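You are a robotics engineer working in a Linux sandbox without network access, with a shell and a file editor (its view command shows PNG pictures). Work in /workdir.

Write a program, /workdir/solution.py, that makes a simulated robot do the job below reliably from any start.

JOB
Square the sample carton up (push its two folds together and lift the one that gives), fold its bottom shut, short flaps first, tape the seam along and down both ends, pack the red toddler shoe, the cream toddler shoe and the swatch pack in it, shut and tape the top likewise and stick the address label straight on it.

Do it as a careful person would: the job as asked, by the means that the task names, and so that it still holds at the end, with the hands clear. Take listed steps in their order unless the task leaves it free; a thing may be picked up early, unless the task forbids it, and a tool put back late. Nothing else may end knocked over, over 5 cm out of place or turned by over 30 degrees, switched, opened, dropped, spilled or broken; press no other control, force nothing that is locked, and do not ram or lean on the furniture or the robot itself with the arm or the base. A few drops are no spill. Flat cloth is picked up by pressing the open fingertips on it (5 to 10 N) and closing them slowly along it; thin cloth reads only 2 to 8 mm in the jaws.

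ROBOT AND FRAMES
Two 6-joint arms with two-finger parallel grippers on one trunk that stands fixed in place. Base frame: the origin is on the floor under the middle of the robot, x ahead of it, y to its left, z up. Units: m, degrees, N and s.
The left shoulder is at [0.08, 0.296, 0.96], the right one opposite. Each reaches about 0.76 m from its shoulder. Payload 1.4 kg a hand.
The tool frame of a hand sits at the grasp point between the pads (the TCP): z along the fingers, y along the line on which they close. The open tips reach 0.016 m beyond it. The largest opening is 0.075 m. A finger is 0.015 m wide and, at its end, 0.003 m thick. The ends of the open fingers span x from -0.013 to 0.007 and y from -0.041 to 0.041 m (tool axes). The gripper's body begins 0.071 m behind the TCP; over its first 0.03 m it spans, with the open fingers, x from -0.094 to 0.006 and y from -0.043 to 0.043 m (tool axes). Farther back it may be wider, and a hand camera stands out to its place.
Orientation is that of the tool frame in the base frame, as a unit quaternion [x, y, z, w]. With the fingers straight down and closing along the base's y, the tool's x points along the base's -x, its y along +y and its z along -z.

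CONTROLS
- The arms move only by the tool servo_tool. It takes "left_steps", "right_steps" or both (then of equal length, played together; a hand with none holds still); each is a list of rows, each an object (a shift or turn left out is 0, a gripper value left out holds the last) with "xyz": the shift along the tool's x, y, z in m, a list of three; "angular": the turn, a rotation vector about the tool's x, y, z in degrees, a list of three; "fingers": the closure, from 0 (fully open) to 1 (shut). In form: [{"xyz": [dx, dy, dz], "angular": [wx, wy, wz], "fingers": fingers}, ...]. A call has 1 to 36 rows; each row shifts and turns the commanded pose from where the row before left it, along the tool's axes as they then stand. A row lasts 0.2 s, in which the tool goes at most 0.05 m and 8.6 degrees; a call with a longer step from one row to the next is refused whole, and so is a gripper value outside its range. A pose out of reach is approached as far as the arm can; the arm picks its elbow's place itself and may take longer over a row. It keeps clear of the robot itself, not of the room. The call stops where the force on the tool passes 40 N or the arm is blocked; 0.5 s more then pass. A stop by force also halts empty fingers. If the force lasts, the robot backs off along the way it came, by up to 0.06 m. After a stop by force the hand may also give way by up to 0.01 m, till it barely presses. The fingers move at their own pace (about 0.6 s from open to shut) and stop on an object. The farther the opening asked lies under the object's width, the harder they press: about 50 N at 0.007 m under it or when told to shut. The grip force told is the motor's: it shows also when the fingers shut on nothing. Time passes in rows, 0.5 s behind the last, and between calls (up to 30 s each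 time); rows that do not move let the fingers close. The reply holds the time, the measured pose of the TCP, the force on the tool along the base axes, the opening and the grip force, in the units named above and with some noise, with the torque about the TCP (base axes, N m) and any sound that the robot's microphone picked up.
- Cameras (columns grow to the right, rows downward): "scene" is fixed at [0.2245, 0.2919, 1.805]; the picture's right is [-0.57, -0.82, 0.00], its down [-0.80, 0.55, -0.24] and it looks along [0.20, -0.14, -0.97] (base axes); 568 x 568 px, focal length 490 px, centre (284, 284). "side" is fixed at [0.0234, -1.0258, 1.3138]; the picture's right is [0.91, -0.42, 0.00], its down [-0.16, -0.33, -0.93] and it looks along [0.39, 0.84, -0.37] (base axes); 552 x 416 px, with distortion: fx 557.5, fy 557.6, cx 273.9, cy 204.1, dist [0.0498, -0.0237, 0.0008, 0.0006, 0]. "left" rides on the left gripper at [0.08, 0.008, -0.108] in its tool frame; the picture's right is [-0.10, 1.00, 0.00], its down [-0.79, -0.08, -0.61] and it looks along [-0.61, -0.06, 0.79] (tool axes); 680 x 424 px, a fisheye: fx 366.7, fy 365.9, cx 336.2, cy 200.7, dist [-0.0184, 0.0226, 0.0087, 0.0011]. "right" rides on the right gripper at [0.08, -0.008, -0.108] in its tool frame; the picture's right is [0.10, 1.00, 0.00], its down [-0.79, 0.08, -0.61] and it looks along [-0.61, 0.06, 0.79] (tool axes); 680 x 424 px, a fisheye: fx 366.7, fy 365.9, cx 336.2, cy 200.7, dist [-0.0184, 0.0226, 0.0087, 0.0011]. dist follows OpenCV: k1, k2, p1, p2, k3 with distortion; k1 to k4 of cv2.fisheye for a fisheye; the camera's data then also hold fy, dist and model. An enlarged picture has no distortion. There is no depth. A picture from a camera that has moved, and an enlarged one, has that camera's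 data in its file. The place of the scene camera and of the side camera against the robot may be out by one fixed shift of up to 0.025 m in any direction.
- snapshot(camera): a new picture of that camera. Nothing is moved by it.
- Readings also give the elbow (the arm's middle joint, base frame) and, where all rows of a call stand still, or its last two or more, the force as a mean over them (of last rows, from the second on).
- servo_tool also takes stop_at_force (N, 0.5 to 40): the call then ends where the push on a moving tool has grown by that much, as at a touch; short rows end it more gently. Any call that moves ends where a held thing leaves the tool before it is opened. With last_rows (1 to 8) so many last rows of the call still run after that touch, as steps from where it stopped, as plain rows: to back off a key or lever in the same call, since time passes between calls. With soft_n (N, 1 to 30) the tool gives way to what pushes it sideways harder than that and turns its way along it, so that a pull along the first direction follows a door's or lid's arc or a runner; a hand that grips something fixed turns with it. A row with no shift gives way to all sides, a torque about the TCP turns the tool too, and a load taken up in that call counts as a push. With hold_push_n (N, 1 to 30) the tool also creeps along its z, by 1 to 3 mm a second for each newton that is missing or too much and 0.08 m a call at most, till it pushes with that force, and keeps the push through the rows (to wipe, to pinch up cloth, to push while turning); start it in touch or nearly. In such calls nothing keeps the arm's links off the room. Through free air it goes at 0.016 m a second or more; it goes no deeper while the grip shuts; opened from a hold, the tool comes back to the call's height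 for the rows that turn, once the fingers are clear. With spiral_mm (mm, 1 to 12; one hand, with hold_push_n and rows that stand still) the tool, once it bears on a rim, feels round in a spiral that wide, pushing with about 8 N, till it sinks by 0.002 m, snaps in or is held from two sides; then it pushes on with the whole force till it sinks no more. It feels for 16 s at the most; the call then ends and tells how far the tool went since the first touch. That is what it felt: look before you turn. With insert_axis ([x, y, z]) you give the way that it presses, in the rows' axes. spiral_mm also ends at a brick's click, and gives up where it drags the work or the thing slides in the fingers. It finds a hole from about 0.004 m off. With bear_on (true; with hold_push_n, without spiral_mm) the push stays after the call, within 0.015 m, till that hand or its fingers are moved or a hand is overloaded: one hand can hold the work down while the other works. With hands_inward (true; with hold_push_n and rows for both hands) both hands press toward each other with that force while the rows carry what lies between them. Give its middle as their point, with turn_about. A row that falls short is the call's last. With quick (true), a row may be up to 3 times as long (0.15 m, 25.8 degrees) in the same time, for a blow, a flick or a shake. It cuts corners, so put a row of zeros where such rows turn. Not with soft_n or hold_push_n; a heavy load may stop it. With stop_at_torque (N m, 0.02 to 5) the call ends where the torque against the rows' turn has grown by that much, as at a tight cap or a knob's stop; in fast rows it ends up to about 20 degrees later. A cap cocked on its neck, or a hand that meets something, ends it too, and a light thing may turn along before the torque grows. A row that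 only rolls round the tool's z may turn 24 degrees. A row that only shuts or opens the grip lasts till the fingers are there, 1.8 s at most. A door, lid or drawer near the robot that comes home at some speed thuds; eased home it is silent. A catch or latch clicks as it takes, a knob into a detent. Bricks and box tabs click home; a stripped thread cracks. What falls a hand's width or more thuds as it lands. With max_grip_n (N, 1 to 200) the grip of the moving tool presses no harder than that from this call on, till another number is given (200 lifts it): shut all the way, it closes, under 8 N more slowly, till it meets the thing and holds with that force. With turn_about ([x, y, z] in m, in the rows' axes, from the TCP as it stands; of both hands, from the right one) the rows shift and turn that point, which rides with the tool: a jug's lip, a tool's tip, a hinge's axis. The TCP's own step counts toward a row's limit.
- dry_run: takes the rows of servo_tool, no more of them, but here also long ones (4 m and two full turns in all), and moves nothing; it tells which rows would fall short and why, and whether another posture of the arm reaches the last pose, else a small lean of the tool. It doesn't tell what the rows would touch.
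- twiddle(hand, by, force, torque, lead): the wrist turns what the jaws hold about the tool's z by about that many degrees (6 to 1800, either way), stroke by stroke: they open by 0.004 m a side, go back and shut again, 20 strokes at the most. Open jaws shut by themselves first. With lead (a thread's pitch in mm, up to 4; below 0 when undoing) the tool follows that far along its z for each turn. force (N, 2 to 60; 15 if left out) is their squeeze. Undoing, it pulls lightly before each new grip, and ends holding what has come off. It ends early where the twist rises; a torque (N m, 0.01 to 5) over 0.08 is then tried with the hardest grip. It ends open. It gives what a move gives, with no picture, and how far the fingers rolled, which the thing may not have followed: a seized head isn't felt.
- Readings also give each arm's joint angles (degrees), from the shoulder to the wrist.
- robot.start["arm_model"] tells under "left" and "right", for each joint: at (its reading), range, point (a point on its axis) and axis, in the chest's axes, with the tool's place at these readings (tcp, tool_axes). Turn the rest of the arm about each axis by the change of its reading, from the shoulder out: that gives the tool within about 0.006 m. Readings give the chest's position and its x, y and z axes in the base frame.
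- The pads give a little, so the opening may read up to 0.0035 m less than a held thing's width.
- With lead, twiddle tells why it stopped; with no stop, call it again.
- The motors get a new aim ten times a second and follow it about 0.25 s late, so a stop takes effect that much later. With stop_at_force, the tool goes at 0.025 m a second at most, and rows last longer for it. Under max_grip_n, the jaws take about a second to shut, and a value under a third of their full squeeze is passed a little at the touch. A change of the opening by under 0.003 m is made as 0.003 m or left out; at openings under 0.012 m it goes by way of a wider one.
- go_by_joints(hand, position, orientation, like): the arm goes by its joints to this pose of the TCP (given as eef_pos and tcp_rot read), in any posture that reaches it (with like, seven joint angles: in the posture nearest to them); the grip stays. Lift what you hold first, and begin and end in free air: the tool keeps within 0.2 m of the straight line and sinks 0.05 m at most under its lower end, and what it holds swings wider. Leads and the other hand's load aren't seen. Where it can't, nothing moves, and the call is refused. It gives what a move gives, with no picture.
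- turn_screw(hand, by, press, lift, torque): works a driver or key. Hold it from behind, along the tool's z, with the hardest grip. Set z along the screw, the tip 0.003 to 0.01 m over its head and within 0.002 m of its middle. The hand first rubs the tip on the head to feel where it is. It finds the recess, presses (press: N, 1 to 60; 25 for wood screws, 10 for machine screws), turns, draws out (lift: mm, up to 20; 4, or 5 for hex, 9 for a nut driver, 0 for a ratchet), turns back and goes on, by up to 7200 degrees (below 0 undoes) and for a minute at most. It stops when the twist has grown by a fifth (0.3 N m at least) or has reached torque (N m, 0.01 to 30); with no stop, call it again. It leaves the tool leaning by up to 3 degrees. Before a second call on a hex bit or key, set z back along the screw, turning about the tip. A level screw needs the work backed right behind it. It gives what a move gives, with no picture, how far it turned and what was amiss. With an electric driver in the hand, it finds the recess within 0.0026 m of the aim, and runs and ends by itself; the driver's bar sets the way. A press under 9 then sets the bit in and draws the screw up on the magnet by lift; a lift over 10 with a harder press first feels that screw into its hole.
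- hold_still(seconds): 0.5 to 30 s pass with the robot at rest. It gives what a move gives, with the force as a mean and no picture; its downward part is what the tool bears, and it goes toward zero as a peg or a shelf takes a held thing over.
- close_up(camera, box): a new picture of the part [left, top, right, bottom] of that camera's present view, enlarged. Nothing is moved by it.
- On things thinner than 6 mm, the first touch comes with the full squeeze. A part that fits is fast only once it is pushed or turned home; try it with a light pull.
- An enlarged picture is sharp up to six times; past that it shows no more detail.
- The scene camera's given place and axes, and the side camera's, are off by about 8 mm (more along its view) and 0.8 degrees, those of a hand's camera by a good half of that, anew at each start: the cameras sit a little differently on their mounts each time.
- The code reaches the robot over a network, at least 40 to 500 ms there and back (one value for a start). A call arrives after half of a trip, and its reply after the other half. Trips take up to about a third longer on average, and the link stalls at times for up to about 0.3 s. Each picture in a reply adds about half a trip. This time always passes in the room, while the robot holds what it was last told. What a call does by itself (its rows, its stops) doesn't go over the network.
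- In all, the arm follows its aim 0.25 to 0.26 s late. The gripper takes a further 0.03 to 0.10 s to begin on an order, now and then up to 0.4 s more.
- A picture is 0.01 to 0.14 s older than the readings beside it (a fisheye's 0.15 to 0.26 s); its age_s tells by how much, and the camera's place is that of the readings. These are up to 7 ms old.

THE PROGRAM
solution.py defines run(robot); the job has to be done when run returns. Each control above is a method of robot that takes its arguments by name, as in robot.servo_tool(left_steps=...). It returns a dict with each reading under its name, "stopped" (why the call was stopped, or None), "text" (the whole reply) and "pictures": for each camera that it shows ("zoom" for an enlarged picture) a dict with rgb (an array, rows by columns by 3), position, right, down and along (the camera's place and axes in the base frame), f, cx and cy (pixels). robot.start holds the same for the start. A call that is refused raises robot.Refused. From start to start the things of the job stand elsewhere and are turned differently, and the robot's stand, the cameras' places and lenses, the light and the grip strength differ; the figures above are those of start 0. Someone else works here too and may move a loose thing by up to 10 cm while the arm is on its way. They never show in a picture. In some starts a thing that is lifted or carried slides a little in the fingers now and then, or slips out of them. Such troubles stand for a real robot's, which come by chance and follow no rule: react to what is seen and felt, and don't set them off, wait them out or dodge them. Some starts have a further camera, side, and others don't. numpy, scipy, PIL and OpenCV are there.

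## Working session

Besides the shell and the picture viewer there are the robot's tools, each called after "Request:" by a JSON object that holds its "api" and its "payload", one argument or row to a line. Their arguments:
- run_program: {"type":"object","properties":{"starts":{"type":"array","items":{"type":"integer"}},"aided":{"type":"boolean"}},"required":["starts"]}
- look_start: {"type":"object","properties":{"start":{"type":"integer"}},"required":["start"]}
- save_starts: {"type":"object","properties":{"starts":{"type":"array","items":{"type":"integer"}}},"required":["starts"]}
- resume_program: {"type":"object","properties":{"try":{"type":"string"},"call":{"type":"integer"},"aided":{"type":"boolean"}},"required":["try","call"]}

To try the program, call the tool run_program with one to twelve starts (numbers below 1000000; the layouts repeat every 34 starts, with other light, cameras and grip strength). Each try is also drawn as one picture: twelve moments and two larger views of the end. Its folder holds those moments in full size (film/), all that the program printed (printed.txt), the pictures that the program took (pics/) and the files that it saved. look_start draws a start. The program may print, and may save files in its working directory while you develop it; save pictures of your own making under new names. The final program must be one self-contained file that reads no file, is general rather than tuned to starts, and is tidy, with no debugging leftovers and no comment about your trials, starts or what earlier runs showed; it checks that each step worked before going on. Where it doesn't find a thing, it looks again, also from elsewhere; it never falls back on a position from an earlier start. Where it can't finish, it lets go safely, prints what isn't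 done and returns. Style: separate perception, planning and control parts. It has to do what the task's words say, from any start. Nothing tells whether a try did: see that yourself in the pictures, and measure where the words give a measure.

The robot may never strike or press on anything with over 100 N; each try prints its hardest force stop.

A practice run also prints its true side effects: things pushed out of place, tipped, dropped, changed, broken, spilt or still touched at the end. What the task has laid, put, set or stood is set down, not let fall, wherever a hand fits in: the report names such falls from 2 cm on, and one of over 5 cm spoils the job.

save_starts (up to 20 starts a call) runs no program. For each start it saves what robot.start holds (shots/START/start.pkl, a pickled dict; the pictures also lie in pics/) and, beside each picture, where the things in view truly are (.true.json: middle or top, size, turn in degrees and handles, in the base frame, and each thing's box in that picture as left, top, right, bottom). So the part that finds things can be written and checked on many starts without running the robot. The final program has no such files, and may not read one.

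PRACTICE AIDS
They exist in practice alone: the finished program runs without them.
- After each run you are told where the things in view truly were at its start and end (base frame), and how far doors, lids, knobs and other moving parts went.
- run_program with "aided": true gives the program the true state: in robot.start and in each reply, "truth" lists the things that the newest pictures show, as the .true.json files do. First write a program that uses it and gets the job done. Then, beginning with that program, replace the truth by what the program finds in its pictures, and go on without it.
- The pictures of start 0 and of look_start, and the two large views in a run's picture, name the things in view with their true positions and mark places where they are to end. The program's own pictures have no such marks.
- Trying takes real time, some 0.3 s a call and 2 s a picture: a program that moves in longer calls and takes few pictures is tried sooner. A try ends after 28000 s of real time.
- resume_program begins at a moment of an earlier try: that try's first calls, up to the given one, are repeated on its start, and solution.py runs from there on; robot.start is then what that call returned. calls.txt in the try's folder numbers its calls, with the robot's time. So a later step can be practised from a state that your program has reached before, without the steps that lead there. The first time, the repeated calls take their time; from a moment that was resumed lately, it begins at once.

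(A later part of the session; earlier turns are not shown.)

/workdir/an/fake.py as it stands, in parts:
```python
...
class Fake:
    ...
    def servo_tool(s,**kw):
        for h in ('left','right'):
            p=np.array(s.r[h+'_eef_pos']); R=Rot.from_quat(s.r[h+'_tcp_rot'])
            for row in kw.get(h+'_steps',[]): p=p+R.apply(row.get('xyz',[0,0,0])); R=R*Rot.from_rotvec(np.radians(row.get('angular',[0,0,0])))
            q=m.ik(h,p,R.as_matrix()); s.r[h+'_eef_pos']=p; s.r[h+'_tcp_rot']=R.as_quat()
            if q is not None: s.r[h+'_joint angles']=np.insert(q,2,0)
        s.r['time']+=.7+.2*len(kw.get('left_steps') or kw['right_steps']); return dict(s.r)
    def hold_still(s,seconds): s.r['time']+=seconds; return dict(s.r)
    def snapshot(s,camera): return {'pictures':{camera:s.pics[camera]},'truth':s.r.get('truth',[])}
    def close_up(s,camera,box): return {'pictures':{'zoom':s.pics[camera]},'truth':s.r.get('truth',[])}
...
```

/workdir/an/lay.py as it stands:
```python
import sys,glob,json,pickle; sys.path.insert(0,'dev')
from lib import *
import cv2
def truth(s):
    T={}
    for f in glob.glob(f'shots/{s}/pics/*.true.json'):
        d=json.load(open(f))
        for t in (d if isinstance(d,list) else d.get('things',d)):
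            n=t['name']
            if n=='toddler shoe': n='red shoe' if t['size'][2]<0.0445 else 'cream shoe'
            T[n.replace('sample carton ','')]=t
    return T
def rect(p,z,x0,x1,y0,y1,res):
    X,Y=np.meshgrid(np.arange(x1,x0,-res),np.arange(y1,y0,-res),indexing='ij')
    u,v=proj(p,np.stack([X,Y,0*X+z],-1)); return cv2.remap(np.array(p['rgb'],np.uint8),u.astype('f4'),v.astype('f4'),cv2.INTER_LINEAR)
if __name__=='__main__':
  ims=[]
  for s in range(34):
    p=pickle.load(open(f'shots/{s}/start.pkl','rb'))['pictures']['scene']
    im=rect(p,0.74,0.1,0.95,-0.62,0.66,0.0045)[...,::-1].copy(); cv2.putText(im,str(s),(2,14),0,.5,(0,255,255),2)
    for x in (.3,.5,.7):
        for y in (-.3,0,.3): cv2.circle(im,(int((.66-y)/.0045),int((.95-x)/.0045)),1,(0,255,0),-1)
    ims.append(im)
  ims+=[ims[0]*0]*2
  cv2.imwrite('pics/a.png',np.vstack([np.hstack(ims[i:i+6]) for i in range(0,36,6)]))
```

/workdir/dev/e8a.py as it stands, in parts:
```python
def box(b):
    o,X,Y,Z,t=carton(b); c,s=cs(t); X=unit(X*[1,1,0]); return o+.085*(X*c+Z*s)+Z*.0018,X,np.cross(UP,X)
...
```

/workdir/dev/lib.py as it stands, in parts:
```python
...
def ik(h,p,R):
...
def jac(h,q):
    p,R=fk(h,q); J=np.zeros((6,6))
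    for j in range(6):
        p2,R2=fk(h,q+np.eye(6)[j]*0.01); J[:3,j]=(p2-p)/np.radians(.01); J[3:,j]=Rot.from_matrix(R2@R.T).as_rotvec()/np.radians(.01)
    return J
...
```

```bash
cd /workdir; python3 - <<'E'
import pickle,numpy as np
A=[]
for s in range(34):
    d=pickle.load(open(f'shots/{s}/start.pkl','rb')); m=d['arm_model']
    if s==0: print(str(m['left'])[:300])
    j=list(m['left'].values())[0]
    A.append(list(d['chest position'])+list(np.array(d['chest axes'])[0])+list(d['pictures']['scene']['position'])+[d['pictures']['scene']['f'],'dist' in d['pictures']['scene'],d['left_eef_pos'][2],d['right_eef_pos'][2],d['pictures']['scene']['along'][2],d['pictures']['left']['f'],d['pictures']['left'].get('model')=='fisheye',*d['pictures']['left']['rgb'].shape[:2],*d['pictures']['scene']['rgb'].shape[:2]])
A=np.array(A,float); np.set_printoptions(suppress=True,precision=3,linewidth=170); print(A.min(0)); print(A.max(0))
import sys; sys.path.insert(0,'an')
from lay import *
for s in range(34):
    T=truth(s); f=lambda k:('%5.2f %5.2f %4d'%(*T[k]['centre'][:2],T[k]['yaw']) if k in T else ' '*16)
    print('%2d'%s,*[f(k)+' |' for k in ('sample carton','red tape gun','label feeder','red shoe','cream shoe','swatch pack')])
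E
```

```text
{'at': [10.44, 6.15, 0.0, 89.58, 84.16, 90.16, 10.24], 'range': [[-148.0, 173.0], [-88.0, 118.0], [0.0, 0.0], [2.0, 175.0], [-88.0, 88.0], [2.0, 178.0], [-118.0, 118.0]], 'point': [[0.06, 0.3, -0.0409], [0.0797, 0.2964, 0.0], [0.0797, 0.2964, 0.0], [0.1075, 0.2912, 0.2625], [0.3531, 0.246, 0.2977], 
[ -0.     -0.      0.96    1.     -0.001   0.     -0.061  -0.203   1.746 387.5     0.      0.958   0.954  -0.995 366.7     1.    424.    680.    568.    568.   ]
[  0.      0.      0.96    1.      0.001   0.      0.76    0.339   2.211 723.5     0.      1.018   1.019  -0.901 366.7     1.    424.    680.    568.    568.   ]
 0                  |  0.49  0.26   16 |  0.53 -0.32  -84 |  0.40  0.37    8 |  0.40  0.51   98 |  0.49  0.47 -108 |
 1                  |  0.43  0.11    4 |                  |  0.37  0.26   -2 |  0.34  0.36  159 |  0.55  0.31 -155 |
 2                  |  0.51  0.14    8 |  0.43 -0.44 -103 |  0.45  0.27   -1 |  0.41  0.41  123 |  0.65  0.28 -148 |
 3                  |  0.42  0.13    7 |  0.37 -0.45  -93 |  0.34  0.25   -1 |  0.40  0.39  -99 |  0.49  0.27  -94 |
 4                  |                  |                  |  0.53  0.36 -160 |  0.54  0.51  174 |  0.67  0.37 -167 |
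 5  0.48 -0.04  -91 |  0.50  0.15    9 |  0.47 -0.43  -91 |  0.40  0.42    2 |  0.38  0.32   11 |  0.58  0.35   60 |
 6  0.33 -0.03  -90 |  0.41  0.15    9 |                  |  0.43  0.28   -4 |  0.47  0.44  127 |  0.31  0.47 -150 |
 7                  |                  |                  |  0.40  0.51 -162 |  0.42  0.39 -142 |  0.62  0.43  -39 |
 8                  |                  |  0.37 -0.35  -91 |  0.32  0.35    1 |  0.54  0.47  -95 |  0.45  0.46 -164 |
 9                  |                  |  0.38 -0.45  -98 |  0.39  0.26   -6 |  0.56  0.30  -11 |  0.37  0.37 -173 |
10  0.35 -0.08  -97 |  0.41  0.11    4 |  0.31 -0.44  -93 |  0.32  0.30  175 |  0.48  0.31   55 |  0.62  0.23   16 |
11  0.47 -0.03  -99 |  0.47  0.16   14 |                  |  0.38  0.33   -4 |  0.40  0.45  105 |  0.60  0.44  135 |
12  0.40 -0.02  -79 |  0.43  0.18   13 |  0.54 -0.41  -92 |  0.43  0.33    5 |  0.31  0.41  174 |  0.66  0.31   22 |
13                  |  0.42  0.23   12 |  0.55 -0.35 -114 |  0.31  0.38    2 |  0.29  0.52  -63 |  0.49  0.48  136 |
14                  |  0.51  0.16    3 |  0.41 -0.41  -97 |  0.44  0.29   -5 |  0.57  0.35  166 |  0.43  0.47   52 |
15  0.37 -0.03  -79 |  0.45  0.15    7 |                  |  0.65  0.37    7 |  0.30  0.41   74 |  0.40  0.34   37 |
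16  0.43 -0.05  -88 |  0.43  0.16   11 |  0.46 -0.43  -95 |  0.35  0.29    3 |  0.28  0.42   75 |  0.55  0.35  -28 |
17  0.41 -0.03  -86 |                  |  0.42 -0.40  -88 |  0.49  0.31   -1 |  0.45  0.43   82 |  0.62  0.40  119 |
18                  |                  |  0.44 -0.44  -94 |  0.42  0.26   -2 |  0.51  0.39  136 |  0.64  0.30  -94 |
19                  |                  |  0.42 -0.39  -66 |  0.41  0.35    2 |  0.43  0.48 -149 |  0.58  0.45   51 |
20                  |                  |  0.37 -0.43 -115 |  0.52  0.39    7 |  0.48  0.29  -10 |  0.63  0.28  -14 |
21                  |  0.44  0.26   19 |  0.56 -0.30 -110 |  0.37  0.40   19 |  0.38  0.57 -112 |  0.52  0.48   26 |
22  0.38 -0.09  -97 |                  |  0.44 -0.47 -122 |  0.33  0.42  -54 |  0.52  0.45  161 |  0.54  0.32 -171 |
23                  |  0.47  0.15   10 |  0.45 -0.42  -90 |  0.39  0.27    2 |  0.36  0.42  -87 |  0.52  0.39 -117 |
24                  |                  |  0.54 -0.33  -83 |  0.40  0.36    9 |  0.34  0.50  -35 |  0.51  0.42  116 |
25  0.46 -0.13  -79 |  0.50  0.09   -7 |                  |  0.40  0.22    5 |  0.37  0.37   76 |  0.57  0.24  -36 |
26  0.40 -0.06 -109 |                  |                  |  0.34  0.26   -6 |  0.38  0.35  152 |  0.58  0.32 -162 |
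27  0.44  0.05  -80 |  0.45  0.24   13 |  0.51 -0.32  -87 |  0.36  0.35    5 |  0.31  0.50   77 |  0.59  0.42 -163 |
28                  |  0.44  0.26   16 |  0.38 -0.31  -72 |  0.36  0.42 -171 |  0.41  0.54 -136 |  0.57  0.50  -94 |
29  0.42 -0.05  -77 |  0.42  0.17   12 |                  |  0.29  0.32   15 |  0.34  0.43  160 |  0.48  0.40  -76 |
30  0.45 -0.05 -100 |                  |  0.37 -0.45 -104 |  0.35  0.47   89 |  0.61  0.46 -174 |  0.65  0.34   78 |
31  0.46 -0.04 -101 |                  |  0.52 -0.44  -73 |  0.41  0.33   -8 |  0.68  0.41 -156 |  0.45  0.51   17 |
32  0.43 -0.01  -66 |  0.46  0.19   15 |                  |  0.46  0.35   17 |  0.31  0.36  -65 |  0.42  0.45   -6 |
33                  |  0.48  0.16    5 |  0.41 -0.42  -95 |  0.41  0.28   -3 |  0.39  0.43    3 |  0.65  0.36  126 |
```

```bash
mkdir -p /workdir/src; cd /workdir; cat > src/a_geometry.py <<'E'
"""Erects, packs, tapes and labels the sample carton with two soft arms.

Parts: GEOMETRY (frames, arm and work models), PERCEPTION (what the pictures show),
PLANNING (hand paths and their rating), CONTROL (driving the arms) and JOB (the steps and their checks).
Lengths are in m, angles in degrees, forces in N.
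"""
import itertools
import math
from dataclasses import dataclass, field, replace

import cv2
import numpy as np
from scipy.optimize import least_squares
from scipy.spatial.transform import Rotation

# ======================================================================================================
# GEOMETRY
# ======================================================================================================

ZERO = np.zeros(3)
EYE = np.eye(3)
AHEAD, LEFTWARD, UP = EYE
TABLE = 0.74


class Trouble(Exception):
    """A step did not work out."""


def unit(vector):
    vector = np.asarray(vector, float)
    return vector / np.linalg.norm(vector)


def cos_sin(degrees):
    return math.cos(math.radians(degrees)), math.sin(math.radians(degrees))


def wrap(degrees, period=360):
    return (degrees + period / 2) % period - period / 2


def heading_of(vector):
    return math.degrees(math.atan2(vector[1], vector[0]))


def at_height(point, z):
    return np.array([point[0], point[1], z])


def turn(axis, degrees):
    """Rotation matrix about an axis, or a stack of them for an array of angles."""
    x, y, z = unit(axis)
    cross = np.array([[0, -z, y], [z, 0, -x], [-y, x, 0]])
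    angle = np.radians(degrees)[..., None, None]
    return EYE + np.sin(angle) * cross + (1 - np.cos(angle)) * (cross @ cross)


def yaw(degrees):
    c, s = cos_sin(degrees)
    return np.array([[c, -s, 0], [s, c, 0], [0, 0, 1]])


def rotvec(matrix):
    return np.degrees(Rotation.from_matrix(matrix).as_rotvec())


def from_rotvec(degrees):
    return Rotation.from_rotvec(np.radians(degrees)).as_matrix()


def angle_between(first, second):
    return math.degrees(math.acos(np.clip((np.sum(first * second) - 1) / 2, -1, 1)))


def slerp(first, second, share):
    return first @ from_rotvec(rotvec(first.T @ second) * share)


def tool_axes(z, x=None, y=None):
    """Tool orientation with the fingers along z and its x or y axis as near as can be to the one given."""
    z = unit(z)
    x = unit(np.cross(y, z)) if x is None else unit(x - z * np.dot(x, z))
    return np.column_stack([x, np.cross(z, x), z])


@dataclass
class Box:
    centre: np.ndarray
    axes: np.ndarray
    half: tuple

    def distance(self, points):
        """Signed distance of points from the box."""
        beyond = np.abs((points - self.centre) @ self.axes) - self.half
        return np.linalg.norm(beyond.clip(0), axis=-1) + beyond.max(-1).clip(None, 0)

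    def corners(self):
        signs = np.array(list(itertools.product((-1, 1), repeat=3)))
        return self.centre + (signs * self.half) @ self.axes.T


# --- The arms ---

SIDE = {'left': 1, 'right': -1}
JOINT_LOW = np.array([-148, -88, 2, -88, 2, -118.0])
JOINT_HIGH = np.array([173, 118, 175, 88, 178, 118.0])
SHOULDER_OFFSET, UPPER_ARM, FOREARM, FOREARM_CRANK, WRIST_LINK = 0.02, 0.264, 0.25224, 13.76, 0.0739
WRIST_TO_TCP = np.array([0.0441, 0, 0.1664])
TIPS = np.array([0, 0, 0.016])
FULL_OPENING = 0.075


def arm_base(hand):
    return np.array([0.06, 0.3 * SIDE[hand], 0.96])


def forward(hand, joints):
    """TCP, tool axes, elbow and end of the forearm for one or many sets of joint angles."""
    side = SIDE[hand]
    q = np.moveaxis(np.asarray(joints, float), -1, 0)
    swing = turn(UP, -side * q[0])
    out = swing[..., 0]

    def link(pitch):
        pitch = np.radians(pitch)[..., None]
        return out * np.sin(pitch) + UP * np.cos(pitch)

    elbow = arm_base(hand) + out * SHOULDER_OFFSET + UPPER_ARM * link(q[1])
    forearm_end = elbow + FOREARM * link(q[1] + q[2] - FOREARM_CRANK)
    pitch = q[1] + q[2] + q[3]
    axes = swing @ turn(LEFTWARD, pitch) @ turn(AHEAD, side * (90 - q[4])) @ turn(UP, -side * q[5])
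    return forearm_end + WRIST_LINK * link(pitch) + axes @ WRIST_TO_TCP, axes, elbow, forearm_end


def inverse(hand, tcp, axes):
    """Joint angles for one or many tool poses, and how many degrees they keep from the arm's limits."""
    side = SIDE[hand]
    wrist = tcp - axes @ WRIST_TO_TCP - arm_base(hand)
    swing = np.degrees(np.arctan2(wrist[..., 1], wrist[..., 0]))
    local = turn(UP, -swing) @ axes
    x, z = local[..., 0], local[..., 2]
    pitch = (np.arctan2(z[..., 0], z[..., 2]) + np.pi / 4) % (2 * np.pi) - np.pi / 4
    unrolled = np.stack([np.cos(pitch), 0 * pitch, -np.sin(pitch)], -1)
    roll = np.arctan2((x * np.cross(z, unrolled)).sum(-1), (x * unrolled).sum(-1))
    out = np.hypot(wrist[..., 0], wrist[..., 1]) - SHOULDER_OFFSET - WRIST_LINK * np.sin(pitch)
    rise = wrist[..., 2] - WRIST_LINK * np.cos(pitch)
    reach = np.hypot(out, rise)
    bend = np.arccos(np.clip((reach ** 2 - UPPER_ARM ** 2 - FOREARM ** 2) / (2 * UPPER_ARM * FOREARM), -1, 0.998))
    shoulder = np.arctan2(out, rise) - np.arctan2(FOREARM * np.sin(bend), UPPER_ARM + FOREARM * np.cos(bend))
    elbow = bend + math.radians(FOREARM_CRANK)
    sideways = np.pi / 2 + side * np.arcsin(np.clip(z[..., 1], -1, 1))
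    joints = np.degrees(np.stack([0 * roll, shoulder, elbow, pitch - shoulder - elbow, sideways, -side * roll], -1))
    joints[..., 0] = -side * swing
    slack = np.minimum(joints - JOINT_LOW, JOINT_HIGH - joints).min(-1)
    return joints, np.minimum(slack, (UPPER_ARM + FOREARM - 0.003 - reach) * 800)


def jacobian(hand, joints):
    """Motion of the tool (m and rad, base axes) for each radian of each joint."""
    tcp, axes, _, _ = forward(hand, joints + np.vstack([np.zeros(6), np.eye(6) * 0.01]))
    return np.vstack([(tcp[1:] - tcp[0]).T, np.radians(rotvec(axes[1:] @ axes[0].T)).T]) / math.radians(0.01)


@dataclass(frozen=True)
class Aim:
    """Brings the tool's point `at` to `point`, pushing there and bearing a weight that acts at `weight_at`."""
    point: np.ndarray
    axes: np.ndarray
    opening: float = 0.0
    push: np.ndarray = field(default_factory=ZERO.copy)
    at: np.ndarray = field(default_factory=TIPS.copy)
    weight: float = 0.0
    weight_at: np.ndarray = field(default_factory=ZERO.copy)

    @property
    def tcp(self):
        return self.point - self.axes @ self.at

    def shifted(self, by, **changes):
        return replace(self, point=self.point + by, **changes)

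    def toward(self, goal, share):
        start = self.tcp + self.axes @ goal.at
        return replace(goal, point=start + (goal.point - start) * share, axes=slerp(self.axes, goal.axes, share),
                       push=self.push + (goal.push - self.push) * share,
                       weight=self.weight + (goal.weight - self.weight) * share)

E
cat > src/d_control.py <<'E'

# ======================================================================================================
# CONTROL
# ======================================================================================================

JOINT_FRICTION = np.array([0.33, 0.9, 0.85, 0.85, 0.8, 0.85])
JOINT_STIFFNESS = np.radians([80, 80, 80, 10, 10, 10.0])
ROWS_PER_CALL, ROW_SHIFT, ROW_TURN = 36, 0.049, 8.5


class Blocked(Trouble):
    """A move ended before its last row."""


class Arms:
    """Drives the soft arms: each command leads its aim by what joint friction, pushes and loads take away."""

    def __init__(self, robot):
        self.robot = robot
        self.reading = robot.start
        self.heard = ''
        self.mount = {hand: (ZERO, EYE) for hand in SIDE}
        self.command, self.doubt, self.sense, self.aim = {}, {}, {}, {}
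        for hand in SIDE:
            self.aim[hand] = Aim(ZERO, EYE, self.opening(hand))
            self._restart(hand)

    def read_pose(self, hand):
        return np.array(self.reading[hand + '_eef_pos']), Rotation.from_quat(self.reading[hand + '_tcp_rot']).as_matrix()

    def pose(self, hand):
        """Pose of the tool, with the measured error of the readings taken out."""
        (tcp, axes), (shift, twist) = self.read_pose(hand), self.mount[hand]
        return tcp + axes @ shift, axes @ twist

    def point(self, hand):
        """Where the aimed point of the tool has got to."""
        tcp, axes = self.pose(hand)
        return tcp + axes @ self.aim[hand].at

    def lag(self, hand):
        return self.aim[hand].point - self.point(hand)

    def joints(self, hand):
        return np.delete(self.reading[hand + '_joint angles'], 2)

    def opening(self, hand):
        return self.reading[hand + '_grip_width']

    def wait(self, seconds):
        self.reading = self.robot.hold_still(seconds=seconds)

    def grip(self, hand, opening, force=200):
        self.aim[hand] = replace(self.aim[hand], opening=opening)
        self.reading = self.robot.servo_tool(**{hand + '_steps': [{'fingers': 1 - opening / FULL_OPENING}]}, max_grip_n=force)

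    def settle(self, *hands):
        """Takes out what free hands still lack of their aims."""
        for _ in range(2):
            late = [hand for hand in hands if np.linalg.norm(self.lag(hand)) > 0.0025]
            for hand in late:
                self.doubt[hand] += 3
            if late:
                self.move({hand: [self.aim[hand]] for hand in late})

    def work(self, paths, step=0.012, swing=5):
        """Moves hands that are in touch with something."""
        self.move(paths, step, swing, free=False)

    def move(self, paths, step=0.03, swing=7, free=True):
        """Takes the hands through their lists of aims in step with each other."""
        fine = self._sample(paths, step, swing)
        leads = {hand: self._lead(hand, aims, free) for hand, aims in fine.items()}
        rows = self._rows(fine, leads)
        self.heard = ''
        for first in range(0, len(next(iter(rows.values()))), ROWS_PER_CALL):
            self._send({hand: steps[first:first + ROWS_PER_CALL] for hand, steps in rows.items()})
        for hand, (commands, expected, sense) in leads.items():
            joints = commands[-1]
            self.aim[hand], self.sense[hand] = fine[hand][-1], sense
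            self.doubt[hand] += 0.25
            if free:
                trust = self.doubt[hand] / (self.doubt[hand] + 1)
                self.doubt[hand] *= 1 - trust
                joints = joints + trust * np.clip(self.joints(hand) - expected, -2.5, 2.5)
            self.command[hand] = forward(hand, joints)[:2]

    def _restart(self, hand):
        """Takes up the place where the hand stands as its command."""
        tcp, axes = self.pose(hand)
        self.command[hand], self.doubt[hand], self.sense[hand] = self.read_pose(hand), 9.0, np.zeros(6)
        self.aim[hand] = replace(self.aim[hand], point=tcp + axes @ self.aim[hand].at, axes=axes, push=ZERO)

    def _sample(self, paths, step, swing):
        fine = {hand: [self.aim[hand]] for hand in paths}
        for index in range(max(len(path) for path in paths.values())):
            legs = {hand: (fine[hand][-1], path[min(index, len(path) - 1)]) for hand, path in paths.items()}
            count = max(max(np.linalg.norm(goal.tcp - start.tcp) / step, angle_between(start.axes, goal.axes) / swing,
                            np.linalg.norm(goal.push - start.push) / 4, abs(goal.weight - start.weight) / 0.5, 1)
                        for start, goal in legs.values())
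            count = math.ceil(count - 1e-3)
            for hand, (start, goal) in legs.items():
                fine[hand] += [start.toward(goal, (row + 1) / count) for row in range(count)]
        return fine

    def _lead(self, hand, aims, free):
        """Joint commands for the aims, where the joints should then end, and which way each last turned."""
        shift, twist = self.mount[hand]
        axes = np.array([aim.axes @ twist.T for aim in aims])
        wanted = inverse(hand, np.array([aim.tcp for aim in aims]) - axes @ shift, axes)[0]
        wanted = wanted.clip(JOINT_LOW + 1, JOINT_HIGH - 1)
        expected, sense, commands = self.joints(hand) if free else wanted[0], self.sense[hand], []
        for index, aim in enumerate(aims):
            change = wanted[max(index, 1)] - expected
            moving = np.abs(change) > (0.12 if free else 0.03)
            sense = np.where(moving, np.sign(change), sense)
            if index:
                expected = np.where(moving, wanted[index], expected)
            lift = UP * aim.weight
            wrench = np.r_[aim.push + lift, np.cross(aim.axes @ aim.at, aim.push) + np.cross(aim.axes @ aim.weight_at, lift)]
            give = jacobian(hand, wanted[index]).T @ wrench / JOINT_STIFFNESS if wrench.any() else 0
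            commands.append(np.clip(expected + JOINT_FRICTION * sense + give, JOINT_LOW + 0.3, JOINT_HIGH - 0.3))
        return np.array(commands), expected, sense

    def _rows(self, fine, leads):
        poses = {hand: list(zip(*forward(hand, lead[0])[:2])) for hand, lead in leads.items()}
        last = {hand: self.command[hand] for hand in fine}
        rows = {hand: [] for hand in fine}
        for index in range(len(next(iter(fine.values())))):
            legs = {hand: (*last[hand], *poses[hand][index]) for hand in fine}
            count = math.ceil(max(max(np.linalg.norm(p1 - p0) / ROW_SHIFT, angle_between(r0, r1) / ROW_TURN, 1)
                                  for p0, r0, p1, r1 in legs.values()))
            for (hand, (p0, r0, p1, r1)), part in itertools.product(legs.items(), range(1, count + 1)):
                tcp, axes = p0 + (p1 - p0) * part / count, slerp(r0, r1, part / count)
                back = last[hand][1].T
                rows[hand].append({'xyz': (back @ (tcp - last[hand][0])).tolist(), 'angular': rotvec(back @ axes).tolist(),
                                   'fingers': float(np.clip(1 - fine[hand][index].opening / FULL_OPENING, 0, 1))})
                last[hand] = tcp, axes
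        return {hand: steps + [{'xyz': [0, 0, 0]}] for hand, steps in rows.items()}

    def _send(self, rows):
        self.reading = self.robot.servo_tool(**{hand + '_steps': steps for hand, steps in rows.items()})
        text = self.reading['text']
        self.heard += ' '.join(line for line in text.splitlines() if 'heard' in line)
        reason = self.reading['stopped'] or next((line for line in text.splitlines() if 'out of reach' in line), None)
        if reason:
            for hand in SIDE if self.reading['stopped'] else rows:
                self._restart(hand)
            raise Blocked(reason)

E
grep -h '   !' runs/*/printed.txt | sed -E 's/[0-9.-]+/N/g' | sort | uniq -c | sort -rn | cut -c1-330 | head -20
```

```text
     10    ! N ['heard: rip']
      6    ! N ['heard: snap']
      4    ! limit right [N  N  N  N N  N ]
      4    ! N ['stops so far: N, the hardest at N N']
      3    ! N ['heard: rip, rip']
      2    ! N ['the left forearm leant on something, up to N N']
      2    ! N ['stopped in row N (left hand): the force on the tool passed its limit at N N (the readings are from after the stop); the commanded pose is now the measured one']
      1    ! limit right [ N  N  N N  N  N]
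      1    ! limit left [N N N N N N]
      1    ! limit left [N  N  N  N  N  N]
      1    ! N stopped in row N (right hand): the force on the tool changed by as much as was asked; the commanded pose now lies on the row's line, as far along as the tool got ["stopped in row N (right hand): the force on the tool changed by as much as was asked; the commanded pose now lies on the row's line, as far along as th
      1    ! N stopped in row N (left hand): the force on the tool changed by as much as was asked; the commanded pose now lies on the row's line, as far along as the tool got ["stopped in row N (left hand): the force on the tool changed by as much as was asked; the commanded pose now lies on the row's line, as far along as the 
      1    ! N ['stops so far: N, the hardest at N N', 'stopped in row N (left hand): the force on the tool passed its limit at N N (the readings are from after the stop); the commanded pose is now the measured one']
      1    ! N ['stopped in row N (left hand): the held thing left the tool; the commanded pose is now the measured one']
      1    ! N ['right hand out of reach, approached as far as the arm can: row N (row N: the arm would meet the other arm; short by N m and N degrees)', 'the left forearm leant on something, up to N N']
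      1    ! N ['left hand out of reach, approached as far as the arm can: row N (row N: joint N at its end (N is at the shoulder); short by N m and N degrees)']
      1    ! N None ['left hand out of reach, approached as far as the arm can: row N (row N: joint N at its end (N is at the shoulder); short by N m and N degrees)']
```

```bash
cd /workdir; cat > dev/cal.py <<'E'
def run(robot):
    arms=Arms(robot); cam=robot.start['pictures']['scene']
    def zoom(P,rad):
        d=P-cam['position']; z=d@cam['along']; u=cam['cx']+cam['f']*(d@cam['right'])/z; v=cam['cy']+cam['f']*(d@cam['down'])/z; r=cam['f']*rad/z
        u=np.clip(u,r,568-r); v=np.clip(v,r,568-r)
        robot.close_up(camera='scene',box=[int(u-r),int(v-r),int(u+r),int(v+r)])
    def go(p,z,x,o=.075):
        P={}
        for h,s in SIDE.items():
            m=np.array([1,s,1]); a=Aim(np.array(p)*m,tool_axes(np.array(z)*m,x=np.array(x)*m),o)
            q0=arms.joints(h); q1,mg=inverse(h,a.tcp,a.axes); assert mg>3,(p,q1,mg)
            t,R,_,_=forward(h,np.linspace(q0,q1,9)[1:]); P[h]=[Aim(t[i],R[i],o,at=ZERO) for i in range(7)]+[a]
        arms.move(P,step=.04,swing=8); arms.wait(.5)
    go((.3,.52,.92),(0,0,-1),(-1,-1,0)); robot.snapshot(camera='scene'); zoom(np.array([.44,-.1,.75]),.36)
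    for w in POSES:
        go(*w)
        for h in SIDE: zoom(arms.pose(h)[0]-arms.pose(h)[1][:,2]*.04,.13); robot.snapshot(camera=h)
POSES=[((.45,.30,.90),(.8,0,-.5),(-1,0,0)),((.45,.12,.92),(.4,-.8,-.5),(0,0,-1)),((.40,.10,.90),(.3,-.8,-.55),(-1,0,0)),((.36,.10,1.0),(.3,-.8,-.55),(0,0,-1)),
 ((.55,.15,.92),(.8,-.5,-.5),(0,1,0)),((.55,.15,.92),(.8,-.5,-.5),(0,-1,0)),((.38,.18,.92),(0,0,-1),(0,1,0)),((.32,.10,.92),(0,0,-1),(-1,0,0))]
E
cat > mk.sh <<'E'
#!/bin/bash
cd /workdir; (cat "$@"; echo "_RES='$RES'.split()"; cat dev/rec.py) > solution.py && python3 -m py_compile solution.py
E
chmod +x mk.sh; ./mk.sh src/a_geometry.py src/d_control.py dev/cal.py; python3 - <<'E'
import sys; sys.path.insert(0,'/workdir'); sys.path.insert(0,'/workdir/dev')
from solution import *
import lib
for p,z,x in POSES:
    a=Aim(np.array(p),tool_axes(z,x=np.array(x))); q,m=inverse('left',a.tcp,a.axes); print(q.round(),m.round(),np.abs(q-lib.ik('left',a.tcp,a.axes)).max().round(5),np.abs(forward('left',q)[0]-a.tcp).max().round(6),np.abs(jacobian('right',q)-lib.jac('right',q)).max().round(5), np.abs(inverse('right',*forward('right',q)[:2])[0]-q).max().round(5))
E
```

```text
[ -0.  -6. 146. -18.  90.  -0.] 29.0 0.0 0.0 0.0 0.0
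[ 10.   9. 124.   0.  45. -34.] 43.0 0.0 0.0 0.0 0.0
[  8.  14. 126.   3.  42.  34.] 40.0 0.0 0.0 0.0 0.0
[ 17. -12. 122.  26.  48. -35.] 46.0 0.0 0.0 0.0 0.0
[ 17.  16. 128. -25.  77. -81.] 37.0 0.0 0.0 0.0 0.0
[  4.  23. 123. -25.  65.  92.] 26.0 0.0 0.0 0.0 0.0
[ 27.  20.  91.  69.  90. -63.] 19.0 0.0 0.0 0.0 0.0
[33. 21. 90. 69. 90. 33.] 19.0 0.0 0.0 0.0 0.0
```

Request:
{"api": "run_program", "payload": {
  "starts": [5,12,27,33],
  "aided": true
}}

```text
start 5: the program ran to its end; ended at 58 s after 52 calls; force stops 0; side effects: none; picture: runs/036_start5/film.png
truly, at the start (base frame, m): sample carton middle [0.483, -0.041, 0.742], turned -91.0 degrees; toddler shoe middle [0.395, 0.424, 0.762], turned 2.0 degrees; sample carton inside top [0.439, -0.04, 0.828], turned -91.0 degrees; toddler shoe middle [0.384, 0.321, 0.763], turned 11.0 degrees; swatch pack middle [0.578, 0.352, 0.752], turned 60.0 degrees; address label middle [0.439, -0.43, 0.815], turned -91.0 degrees; label feeder middle [0.465, -0.43, 0.777], turned -91.0 degrees; red tape gun middle [0.502, 0.148, 0.769], turned 9.0 degrees; sample carton left bottom flap middle [0.394, -0.003, 0.749], turned to 0.0 degrees (shut 90.0, open 0.0); sample carton right bottom flap middle [0.388, -0.243, 0.745], turned to -0.0 degrees (shut 90.0, open 0.0); sample carton back bottom flap middle [0.385, -0.208, 0.752], turned to 0.0 degrees (shut 90.0, open 0.0); sample carton front bottom flap middle [0.389, -0.038, 0.742], turned to 0.0 degrees (shut 90.0, open 0.0); sample carton left wall middle [0.484, -0.006, 0.749], turned to 2.0 degrees (shut 90.0, open 0.0); sample carton right wall middle [0.478, -0.246, 0.745], turned to 2.0 degrees (shut 90.0, open 0.0); sample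 carton back wall middle [0.479, -0.211, 0.752], turned to 178.0 degrees (shut 90.0, open 0.0); sample carton left top flap middle [0.574, -0.008, 0.749], turned to 0.0 degrees (shut 90.0, open 0.0)
truly, at the end (base frame, m): toddler shoe middle [0.395, 0.424, 0.762], turned 2.0 degrees; sample carton inside top [0.439, -0.04, 0.828], turned -91.0 degrees; toddler shoe middle [0.384, 0.321, 0.763], turned 11.0 degrees; swatch pack middle [0.578, 0.352, 0.752], turned 60.0 degrees; address label middle [0.439, -0.43, 0.815], turned -91.0 degrees; sample carton front bottom flap middle [0.389, -0.038, 0.742], turned to 0.0 degrees (shut 90.0, open 0.0); sample carton left bottom flap middle [0.394, -0.003, 0.749], turned to 0.0 degrees (shut 90.0, open 0.0); sample carton back bottom flap middle [0.385, -0.208, 0.752], turned to 0.0 degrees (shut 90.0, open 0.0); sample carton right bottom flap middle [0.388, -0.243, 0.745], turned to -0.0 degrees (shut 90.0, open 0.0); sample carton left wall middle [0.484, -0.006, 0.749], turned to 2.0 degrees (shut 90.0, open 0.0); sample carton back wall middle [0.479, -0.211, 0.752], turned to 178.0 degrees (shut 90.0, open 0.0); red tape gun middle [0.502, 0.148, 0.769], turned 9.0 degrees; sample carton right wall middle [0.478, -0.246, 0.745], turned to 2.0 degrees (shut 90.0, open 0.0); sample carton front top flap middle [0.577, -0.043, 0.742], turned to 0.0 degrees (shut 90.0, open 0.0); sample carton left top flap middle [0.574, -0.008, 0.749], turned to 0.0 degrees (shut 90.0, open 0.0); sample carton back top flap middle [0.573, -0.213, 0.752], turned to 0.0 degrees (shut 90.0, open 0.0)
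truly, parts that move: sample carton left bottom flap turns from 90 (shut) to 0 (open) degrees: 0 at the start, 0 to 0 on the way, 0 at the end; sample carton right bottom flap turns from 90 (shut) to 0 (open) degrees: -0 at the start, -0 to -0 on the way, -0 at the end; sample carton back bottom flap turns from 90 (shut) to 0 (open) degrees: 0 at the start, 0 to 0 on the way, 0 at the end; sample carton front bottom flap turns from 90 (shut) to 0 (open) degrees: 0 at the start, 0 to 0 on the way, 0 at the end; sample carton left wall turns from 90 (shut) to 0 (open) degrees: 2 at the start, 2 to 2 on the way, 2 at the end; sample carton right wall turns from 90 (shut) to 0 (open) degrees: 2 at the start, 2 to 2 on the way, 2 at the end; sample carton back wall turns from 90 (shut) to 0 (open) degrees: 178 at the start, 178 to 178 on the way, 178 at the end; sample carton left top flap turns from 90 (shut) to 0 (open) degrees: 0 at the start, 0 to 0 on the way, 0 at the end

start 12: the program ran to its end; ended at 64 s after 52 calls; force stops 0; side effects: none; picture: runs/036_start12/film.png
truly, at the start (base frame, m): sample carton middle [0.399, -0.018, 0.742], turned -79.0 degrees; toddler shoe middle [0.435, 0.33, 0.762], turned 5.0 degrees; sample carton inside top [0.356, -0.027, 0.828], turned -79.0 degrees; toddler shoe middle [0.308, 0.409, 0.763], turned 174.0 degrees; swatch pack middle [0.657, 0.311, 0.752], turned 22.0 degrees; address label middle [0.512, -0.409, 0.815], turned -92.0 degrees; red tape gun middle [0.428, 0.179, 0.769], turned 13.0 degrees; sample carton right bottom flap middle [0.35, -0.237, 0.745], turned to -0.0 degrees (shut 90.0, open 0.0); sample carton back bottom flap middle [0.34, -0.203, 0.752], turned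 to 0.0 degrees (shut 90.0, open 0.0); label feeder middle [0.538, -0.41, 0.777], turned -92.0 degrees; sample carton left wall middle [0.393, 0.016, 0.749], turned to 2.0 degrees (shut 90.0, open 0.0); sample carton back wall middle [0.432, -0.185, 0.752], turned to 178.0 degrees (shut 90.0, open 0.0); sample carton left bottom flap middle [0.304, -0.001, 0.749], turned to 0.0 degrees (shut 90.0, open 0.0); sample carton left top flap middle [0.481, 0.033, 0.749], turned to 0.0 degrees (shut 90.0, open 0.0); sample carton front bottom flap middle [0.307, -0.036, 0.742], turned to 0.0 degrees (shut 90.0, open 0.0); sample carton front top flap middle [0.492, -0.001, 0.742], turned to 0.0 degrees (shut 90.0, open 0.0)
truly, at the end (base frame, m): sample carton middle [0.399, -0.018, 0.742], turned -79.0 degrees; toddler shoe middle [0.435, 0.33, 0.762], turned 5.0 degrees; sample carton inside top [0.356, -0.027, 0.828], turned -79.0 degrees; toddler shoe middle [0.308, 0.409, 0.763], turned 174.0 degrees; swatch pack middle [0.657, 0.311, 0.752], turned 22.0 degrees; address label middle [0.512, -0.409, 0.815], turned -92.0 degrees; sample carton front bottom flap middle [0.307, -0.036, 0.742], turned to 0.0 degrees (shut 90.0, open 0.0); sample carton left bottom flap middle [0.304, -0.001, 0.749], turned to 0.0 degrees (shut 90.0, open 0.0); sample carton back bottom flap middle [0.34, -0.203, 0.752], turned to 0.0 degrees (shut 90.0, open 0.0); sample carton left wall middle [0.393, 0.016, 0.749], turned to 2.0 degrees (shut 90.0, open 0.0); red tape gun middle [0.428, 0.179, 0.769], turned 13.0 degrees; sample carton back wall middle [0.432, -0.185, 0.752], turned to 178.0 degrees (shut 90.0, open 0.0); sample carton left top flap middle [0.481, 0.033, 0.749],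 turned to 0.0 degrees (shut 90.0, open 0.0); sample carton front top flap middle [0.492, -0.001, 0.742], turned to 0.0 degrees (shut 90.0, open 0.0); sample carton back top flap middle [0.524, -0.167, 0.752], turned to 0.0 degrees (shut 90.0, open 0.0); label feeder middle [0.538, -0.41, 0.777], turned -92.0 degrees
truly, parts that move: sample carton right bottom flap turns from 90 (shut) to 0 (open) degrees: -0 at the start, -0 to -0 on the way, -0 at the end; sample carton back bottom flap turns from 90 (shut) to 0 (open) degrees: 0 at the start, 0 to 0 on the way, 0 at the end; sample carton left wall turns from 90 (shut) to 0 (open) degrees: 2 at the start, 2 to 2 on the way, 2 at the end; sample carton back wall turns from 90 (shut) to 0 (open) degrees: 178 at the start, 178 to 178 on the way, 178 at the end; sample carton left bottom flap turns from 90 (shut) to 0 (open) degrees: 0 at the start, 0 to 0 on the way, 0 at the end; sample carton left top flap turns from 90 (shut) to 0 (open) degrees: 0 at the start, 0 to 0 on the way, 0 at the end; sample carton front bottom flap turns from 90 (shut) to 0 (open) degrees: 0 at the start, 0 to 0 on the way, 0 at the end; sample carton front top flap turns from 90 (shut) to 0 (open) degrees: 0 at the start, 0 to 0 on the way, 0 at the end

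start 27: the program ran to its end; ended at 59 s after 52 calls; force stops 0; side effects: none; picture: runs/036_start27/film.png
truly, at the start (base frame, m): sample carton middle [0.443, 0.054, 0.742], turned -80.0 degrees; toddler shoe middle [0.359, 0.35, 0.762], turned 5.0 degrees; sample carton inside top [0.399, 0.047, 0.828], turned -80.0 degrees; toddler shoe middle [0.312, 0.502, 0.763], turned 77.0 degrees; swatch pack middle [0.59, 0.419, 0.752], turned -163.0 degrees; address label middle [0.479, -0.322, 0.815], turned -87.0 degrees; red tape gun middle [0.448, 0.237, 0.769], turned 13.0 degrees; label feeder middle [0.505, -0.321, 0.777], turned -87.0 degrees; sample carton left bottom flap middle [0.349, 0.073, 0.749], turned to 0.0 degrees (shut 90.0, open 0.0); sample carton left wall middle [0.437, 0.089, 0.749], turned to 2.0 degrees (shut 90.0, open 0.0); sample carton back bottom flap middle [0.381, -0.129, 0.752], turned to 0.0 degrees (shut 90.0, open 0.0); sample carton front bottom flap middle [0.351, 0.038, 0.742], turned to 0.0 degrees (shut 90.0, open 0.0); sample carton left top flap middle [0.526, 0.105, 0.749], turned to 0.0 degrees (shut 90.0, open 0.0); sample carton back wall middle [0.473, -0.113, 0.752], turned to 178.0 degrees (shut 90.0, open 0.0); sample carton front top flap middle [0.536, 0.071, 0.742], turned to 0.0 degrees (shut 90.0, open 0.0); cream jar middle [0.346, -0.742, 0.763], turned -87.0 degrees
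truly, at the end (base frame, m): toddler shoe middle [0.359, 0.35, 0.762], turned 5.0 degrees; sample carton inside top [0.399, 0.047, 0.828], turned -80.0 degrees; toddler shoe middle [0.312, 0.502, 0.763], turned 77.0 degrees; swatch pack middle [0.59, 0.419, 0.752], turned -163.0 degrees; address label middle [0.479, -0.322, 0.815], turned -87.0 degrees; sample carton left bottom flap middle [0.349, 0.073, 0.749], turned to 0.0 degrees (shut 90.0, open 0.0); sample carton back bottom flap middle [0.381, -0.129, 0.752], turned to 0.0 degrees (shut 90.0, open 0.0); sample carton front bottom flap middle [0.351, 0.038, 0.742], turned to 0.0 degrees (shut 90.0, open 0.0); sample carton left wall middle [0.437, 0.089, 0.749], turned to 2.0 degrees (shut 90.0, open 0.0); sample carton back wall middle [0.473, -0.113, 0.752], turned to 178.0 degrees (shut 90.0, open 0.0); red tape gun middle [0.448, 0.237, 0.769], turned 13.0 degrees; sample carton left top flap middle [0.526, 0.105, 0.749], turned to 0.0 degrees (shut 90.0, open 0.0); sample carton front top flap middle [0.536, 0.071, 0.742], turned to 0.0 degrees (shut 90.0, open 0.0); sample carton back top flap middle [0.566, -0.096, 0.752], turned to 0.0 degrees (shut 90.0, open 0.0); label feeder middle [0.505, -0.321, 0.777], turned -87.0 degrees
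truly, parts that move: sample carton left bottom flap turns from 90 (shut) to 0 (open) degrees: 0 at the start, 0 to 0 on the way, 0 at the end; sample carton left wall turns from 90 (shut) to 0 (open) degrees: 2 at the start, 2 to 2 on the way, 2 at the end; sample carton back bottom flap turns from 90 (shut) to 0 (open) degrees: 0 at the start, 0 to 0 on the way, 0 at the end; sample carton front bottom flap turns from 90 (shut) to 0 (open) degrees: 0 at the start, 0 to 0 on the way, 0 at the end; sample carton left top flap turns from 90 (shut) to 0 (open) degrees: 0 at the start, 0 to 0 on the way, 0 at the end; sample carton back wall turns from 90 (shut) to 0 (open) degrees: 178 at the start, 178 to 178 on the way, 178 at the end; sample carton front top flap turns from 90 (shut) to 0 (open) degrees: 0 at the start, 0 to 0 on the way, 0 at the end; sample carton back top flap turns from 90 (shut) to 0 (open) degrees: 0 at the start, 0 to 0 on the way, 0 at the end

start 33: the program ran to its end; ended at 54 s after 52 calls; force stops 0; side effects: none; picture: runs/036_start33/film.png
truly, at the start (base frame, m): toddler shoe middle [0.411, 0.279, 0.762], turned -3.0 degrees; sample carton inside top [0.409, -0.027, 0.828], turned -95.0 degrees; toddler shoe middle [0.394, 0.431, 0.763], turned 3.0 degrees; swatch pack middle [0.647, 0.357, 0.752], turned 126.0 degrees; address label middle [0.384, -0.416, 0.815], turned -95.0 degrees; label feeder middle [0.41, -0.418, 0.777], turned -95.0 degrees; red tape gun middle [0.484, 0.156, 0.769], turned 5.0 degrees; sample carton right bottom flap middle [0.345, -0.227, 0.745], turned to -0.0 degrees (shut 90.0, open 0.0); sample carton left bottom flap middle [0.367, 0.012, 0.749], turned to 0.0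 degrees (shut 90.0, open 0.0); sample carton back bottom flap middle [0.345, -0.192, 0.752], turned to 0.0 degrees (shut 90.0, open 0.0); sample carton right wall middle [0.435, -0.235, 0.745], turned to 2.0 degrees (shut 90.0, open 0.0); sample carton left wall middle [0.456, 0.004, 0.749], turned to 2.0 degrees (shut 90.0, open 0.0); sample carton front bottom flap middle [0.36, -0.022, 0.742], turned to 0.0 degrees (shut 90.0, open 0.0); sample carton back wall middle [0.438, -0.2, 0.752], turned to 178.0 degrees (shut 90.0, open 0.0); sample carton left top flap middle [0.546, -0.004, 0.749], turned to 0.0 degrees (shut 90.0, open 0.0); sample carton back top flap middle [0.532, -0.208, 0.752], turned to 0.0 degrees (shut 90.0, open 0.0)
truly, at the end (base frame, m): toddler shoe middle [0.411, 0.279, 0.762], turned -3.0 degrees; sample carton inside top [0.409, -0.027, 0.828], turned -95.0 degrees; toddler shoe middle [0.394, 0.431, 0.763], turned 3.0 degrees; swatch pack middle [0.647, 0.357, 0.752], turned 126.0 degrees; address label middle [0.384, -0.416, 0.815], turned -95.0 degrees; sample carton back bottom flap middle [0.345, -0.192, 0.752], turned to 0.0 degrees (shut 90.0, open 0.0); sample carton left bottom flap middle [0.367, 0.012, 0.749], turned to 0.0 degrees (shut 90.0, open 0.0); sample carton front bottom flap middle [0.36, -0.022, 0.742], turned to 0.0 degrees (shut 90.0, open 0.0); sample carton right bottom flap middle [0.345, -0.227, 0.745], turned to -0.0 degrees (shut 90.0, open 0.0); sample carton back wall middle [0.438, -0.2, 0.752], turned to 178.0 degrees (shut 90.0, open 0.0); sample carton left wall middle [0.456, 0.004, 0.749], turned to 2.0 degrees (shut 90.0, open 0.0); red tape gun middle [0.484, 0.156, 0.769], turned 5.0 degrees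; sample carton back top flap middle [0.532, -0.208, 0.752], turned to 0.0 degrees (shut 90.0, open 0.0); sample carton front top flap middle [0.547, -0.039, 0.742], turned to 0.0 degrees (shut 90.0, open 0.0); sample carton left top flap middle [0.546, -0.004, 0.749], turned to 0.0 degrees (shut 90.0, open 0.0); label feeder middle [0.41, -0.418, 0.777], turned -95.0 degrees
truly, parts that move: sample carton right bottom flap turns from 90 (shut) to 0 (open) degrees: -0 at the start, -0 to -0 on the way, -0 at the end; sample carton left bottom flap turns from 90 (shut) to 0 (open) degrees: 0 at the start, 0 to 0 on the way, 0 at the end; sample carton back bottom flap turns from 90 (shut) to 0 (open) degrees: 0 at the start, 0 to 0 on the way, 0 at the end; sample carton right wall turns from 90 (shut) to 0 (open) degrees: 2 at the start, 2 to 2 on the way, 2 at the end; sample carton left wall turns from 90 (shut) to 0 (open) degrees: 2 at the start, 2 to 2 on the way, 2 at the end; sample carton front bottom flap turns from 90 (shut) to 0 (open) degrees: 0 at the start, 0 to 0 on the way, 0 at the end; sample carton back wall turns from 90 (shut) to 0 (open) degrees: 178 at the start, 178 to 178 on the way, 178 at the end; sample carton left top flap turns from 90 (shut) to 0 (open) degrees: 0 at the start, 0 to 0 on the way, 0 at the end
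```

```bash
cd /workdir; cat > an/log.py <<'E'
import pickle,cv2,numpy as np,sys
np.set_printoptions(precision=4,suppress=True,linewidth=170)
def load(run):
    L=[]
    with open(f'/workdir/runs/{run}/log.pkl','rb') as f:
        while True:
            try: L.append(pickle.load(f))
            except Exception: break
    return L
def pic(e):
    p=dict(list(e[2]['pictures'].values())[0]); p['rgb']=cv2.imdecode(p['rgb'],1); return p
def names(tr):
    T={}
    for t in tr or []:
        n=t['name']
        if n=='toddler shoe': n='red shoe' if t['size'][2]<0.0445 else 'cream shoe'
        T[n.replace('sample carton ','')]=t
    return T
def sheet(ims,cols,size,out='/workdir/pics/a.png'):
    ims=[cv2.resize(np.ascontiguousarray(i),size,interpolation=cv2.INTER_AREA) for i in ims]; ims+=[ims[0]*0]*(-len(ims)%cols)
    cv2.imwrite(out,np.vstack([np.hstack(ims[i:i+cols]) for i in range(0,len(ims),cols)])[...,::-1])
def src(*parts):
    import glob,types
    m=types.ModuleType('sol'); sys.modules['sol']=m
    for p in parts:
        f=glob.glob(f'/workdir/src/{p}_*.py')[0]; exec(compile(open(f).read(),f,'exec'),m.__dict__)
    return m
E
cat > an/c1.py <<'E'
from log import *
globals().update({k:v for k,v in src('a').__dict__.items() if k[0]!='_'})
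L=load('036_start12'); ims=[]
for i,e in enumerate(L):
    if 'time' in e[2]: r=e[2]
    if e[0]=='close_up' and L[i+1][0]=='snapshot':
        h=L[i+1][1]['camera']; p=pic(e); im=p['rgb'].copy(); R=Rotation.from_quat(r[h+'_tcp_rot']).as_matrix()
        for P in ([0,.039,.016],[0,-.039,.016],[.092,0,-.124],[-.094,.043,-.071],[-.094,-.043,-.071],[.006,.043,-.071],[.006,-.043,-.071]):
            d=np.array(r[h+'_eef_pos'])+R@P-p['position']; z=d@p['along']; cv2.circle(im,(int(p['cx']+p['f']*(d@p['right'])/z),int(p['cy']+p['f']*(d@p['down'])/z)),4,(0,255,0),-1)
        if h=='left': ims.append(im)
sheet(ims,4,(400,400))
E
cd an; python3 c1.py
```

```text
(no output)
```

View /workdir/pics/a.png

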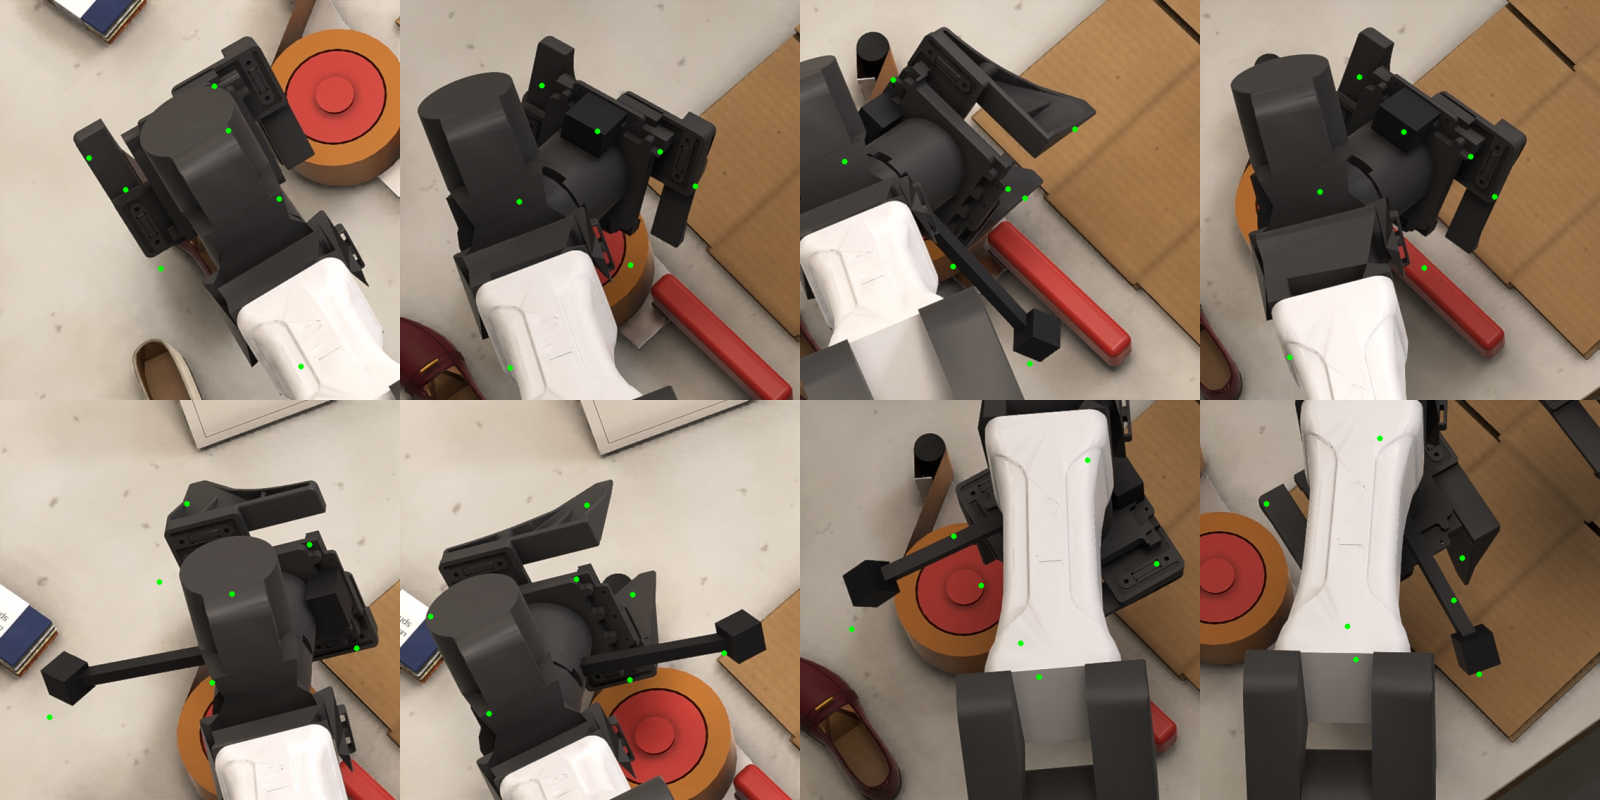

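```bash
cd /workdir/an; cat > c2.py <<'E'
from log import *
ims=[]
for run,h in (('036_start12','left'),('036_start33','right')):
    L=load(run)
    ims+=[pic(e)['rgb'] for e in L if e[0]=='snapshot' and e[1]['camera']==h]
sheet(ims,4,(400,250))
E
python3 c2.py
```

```text
(no output)
```

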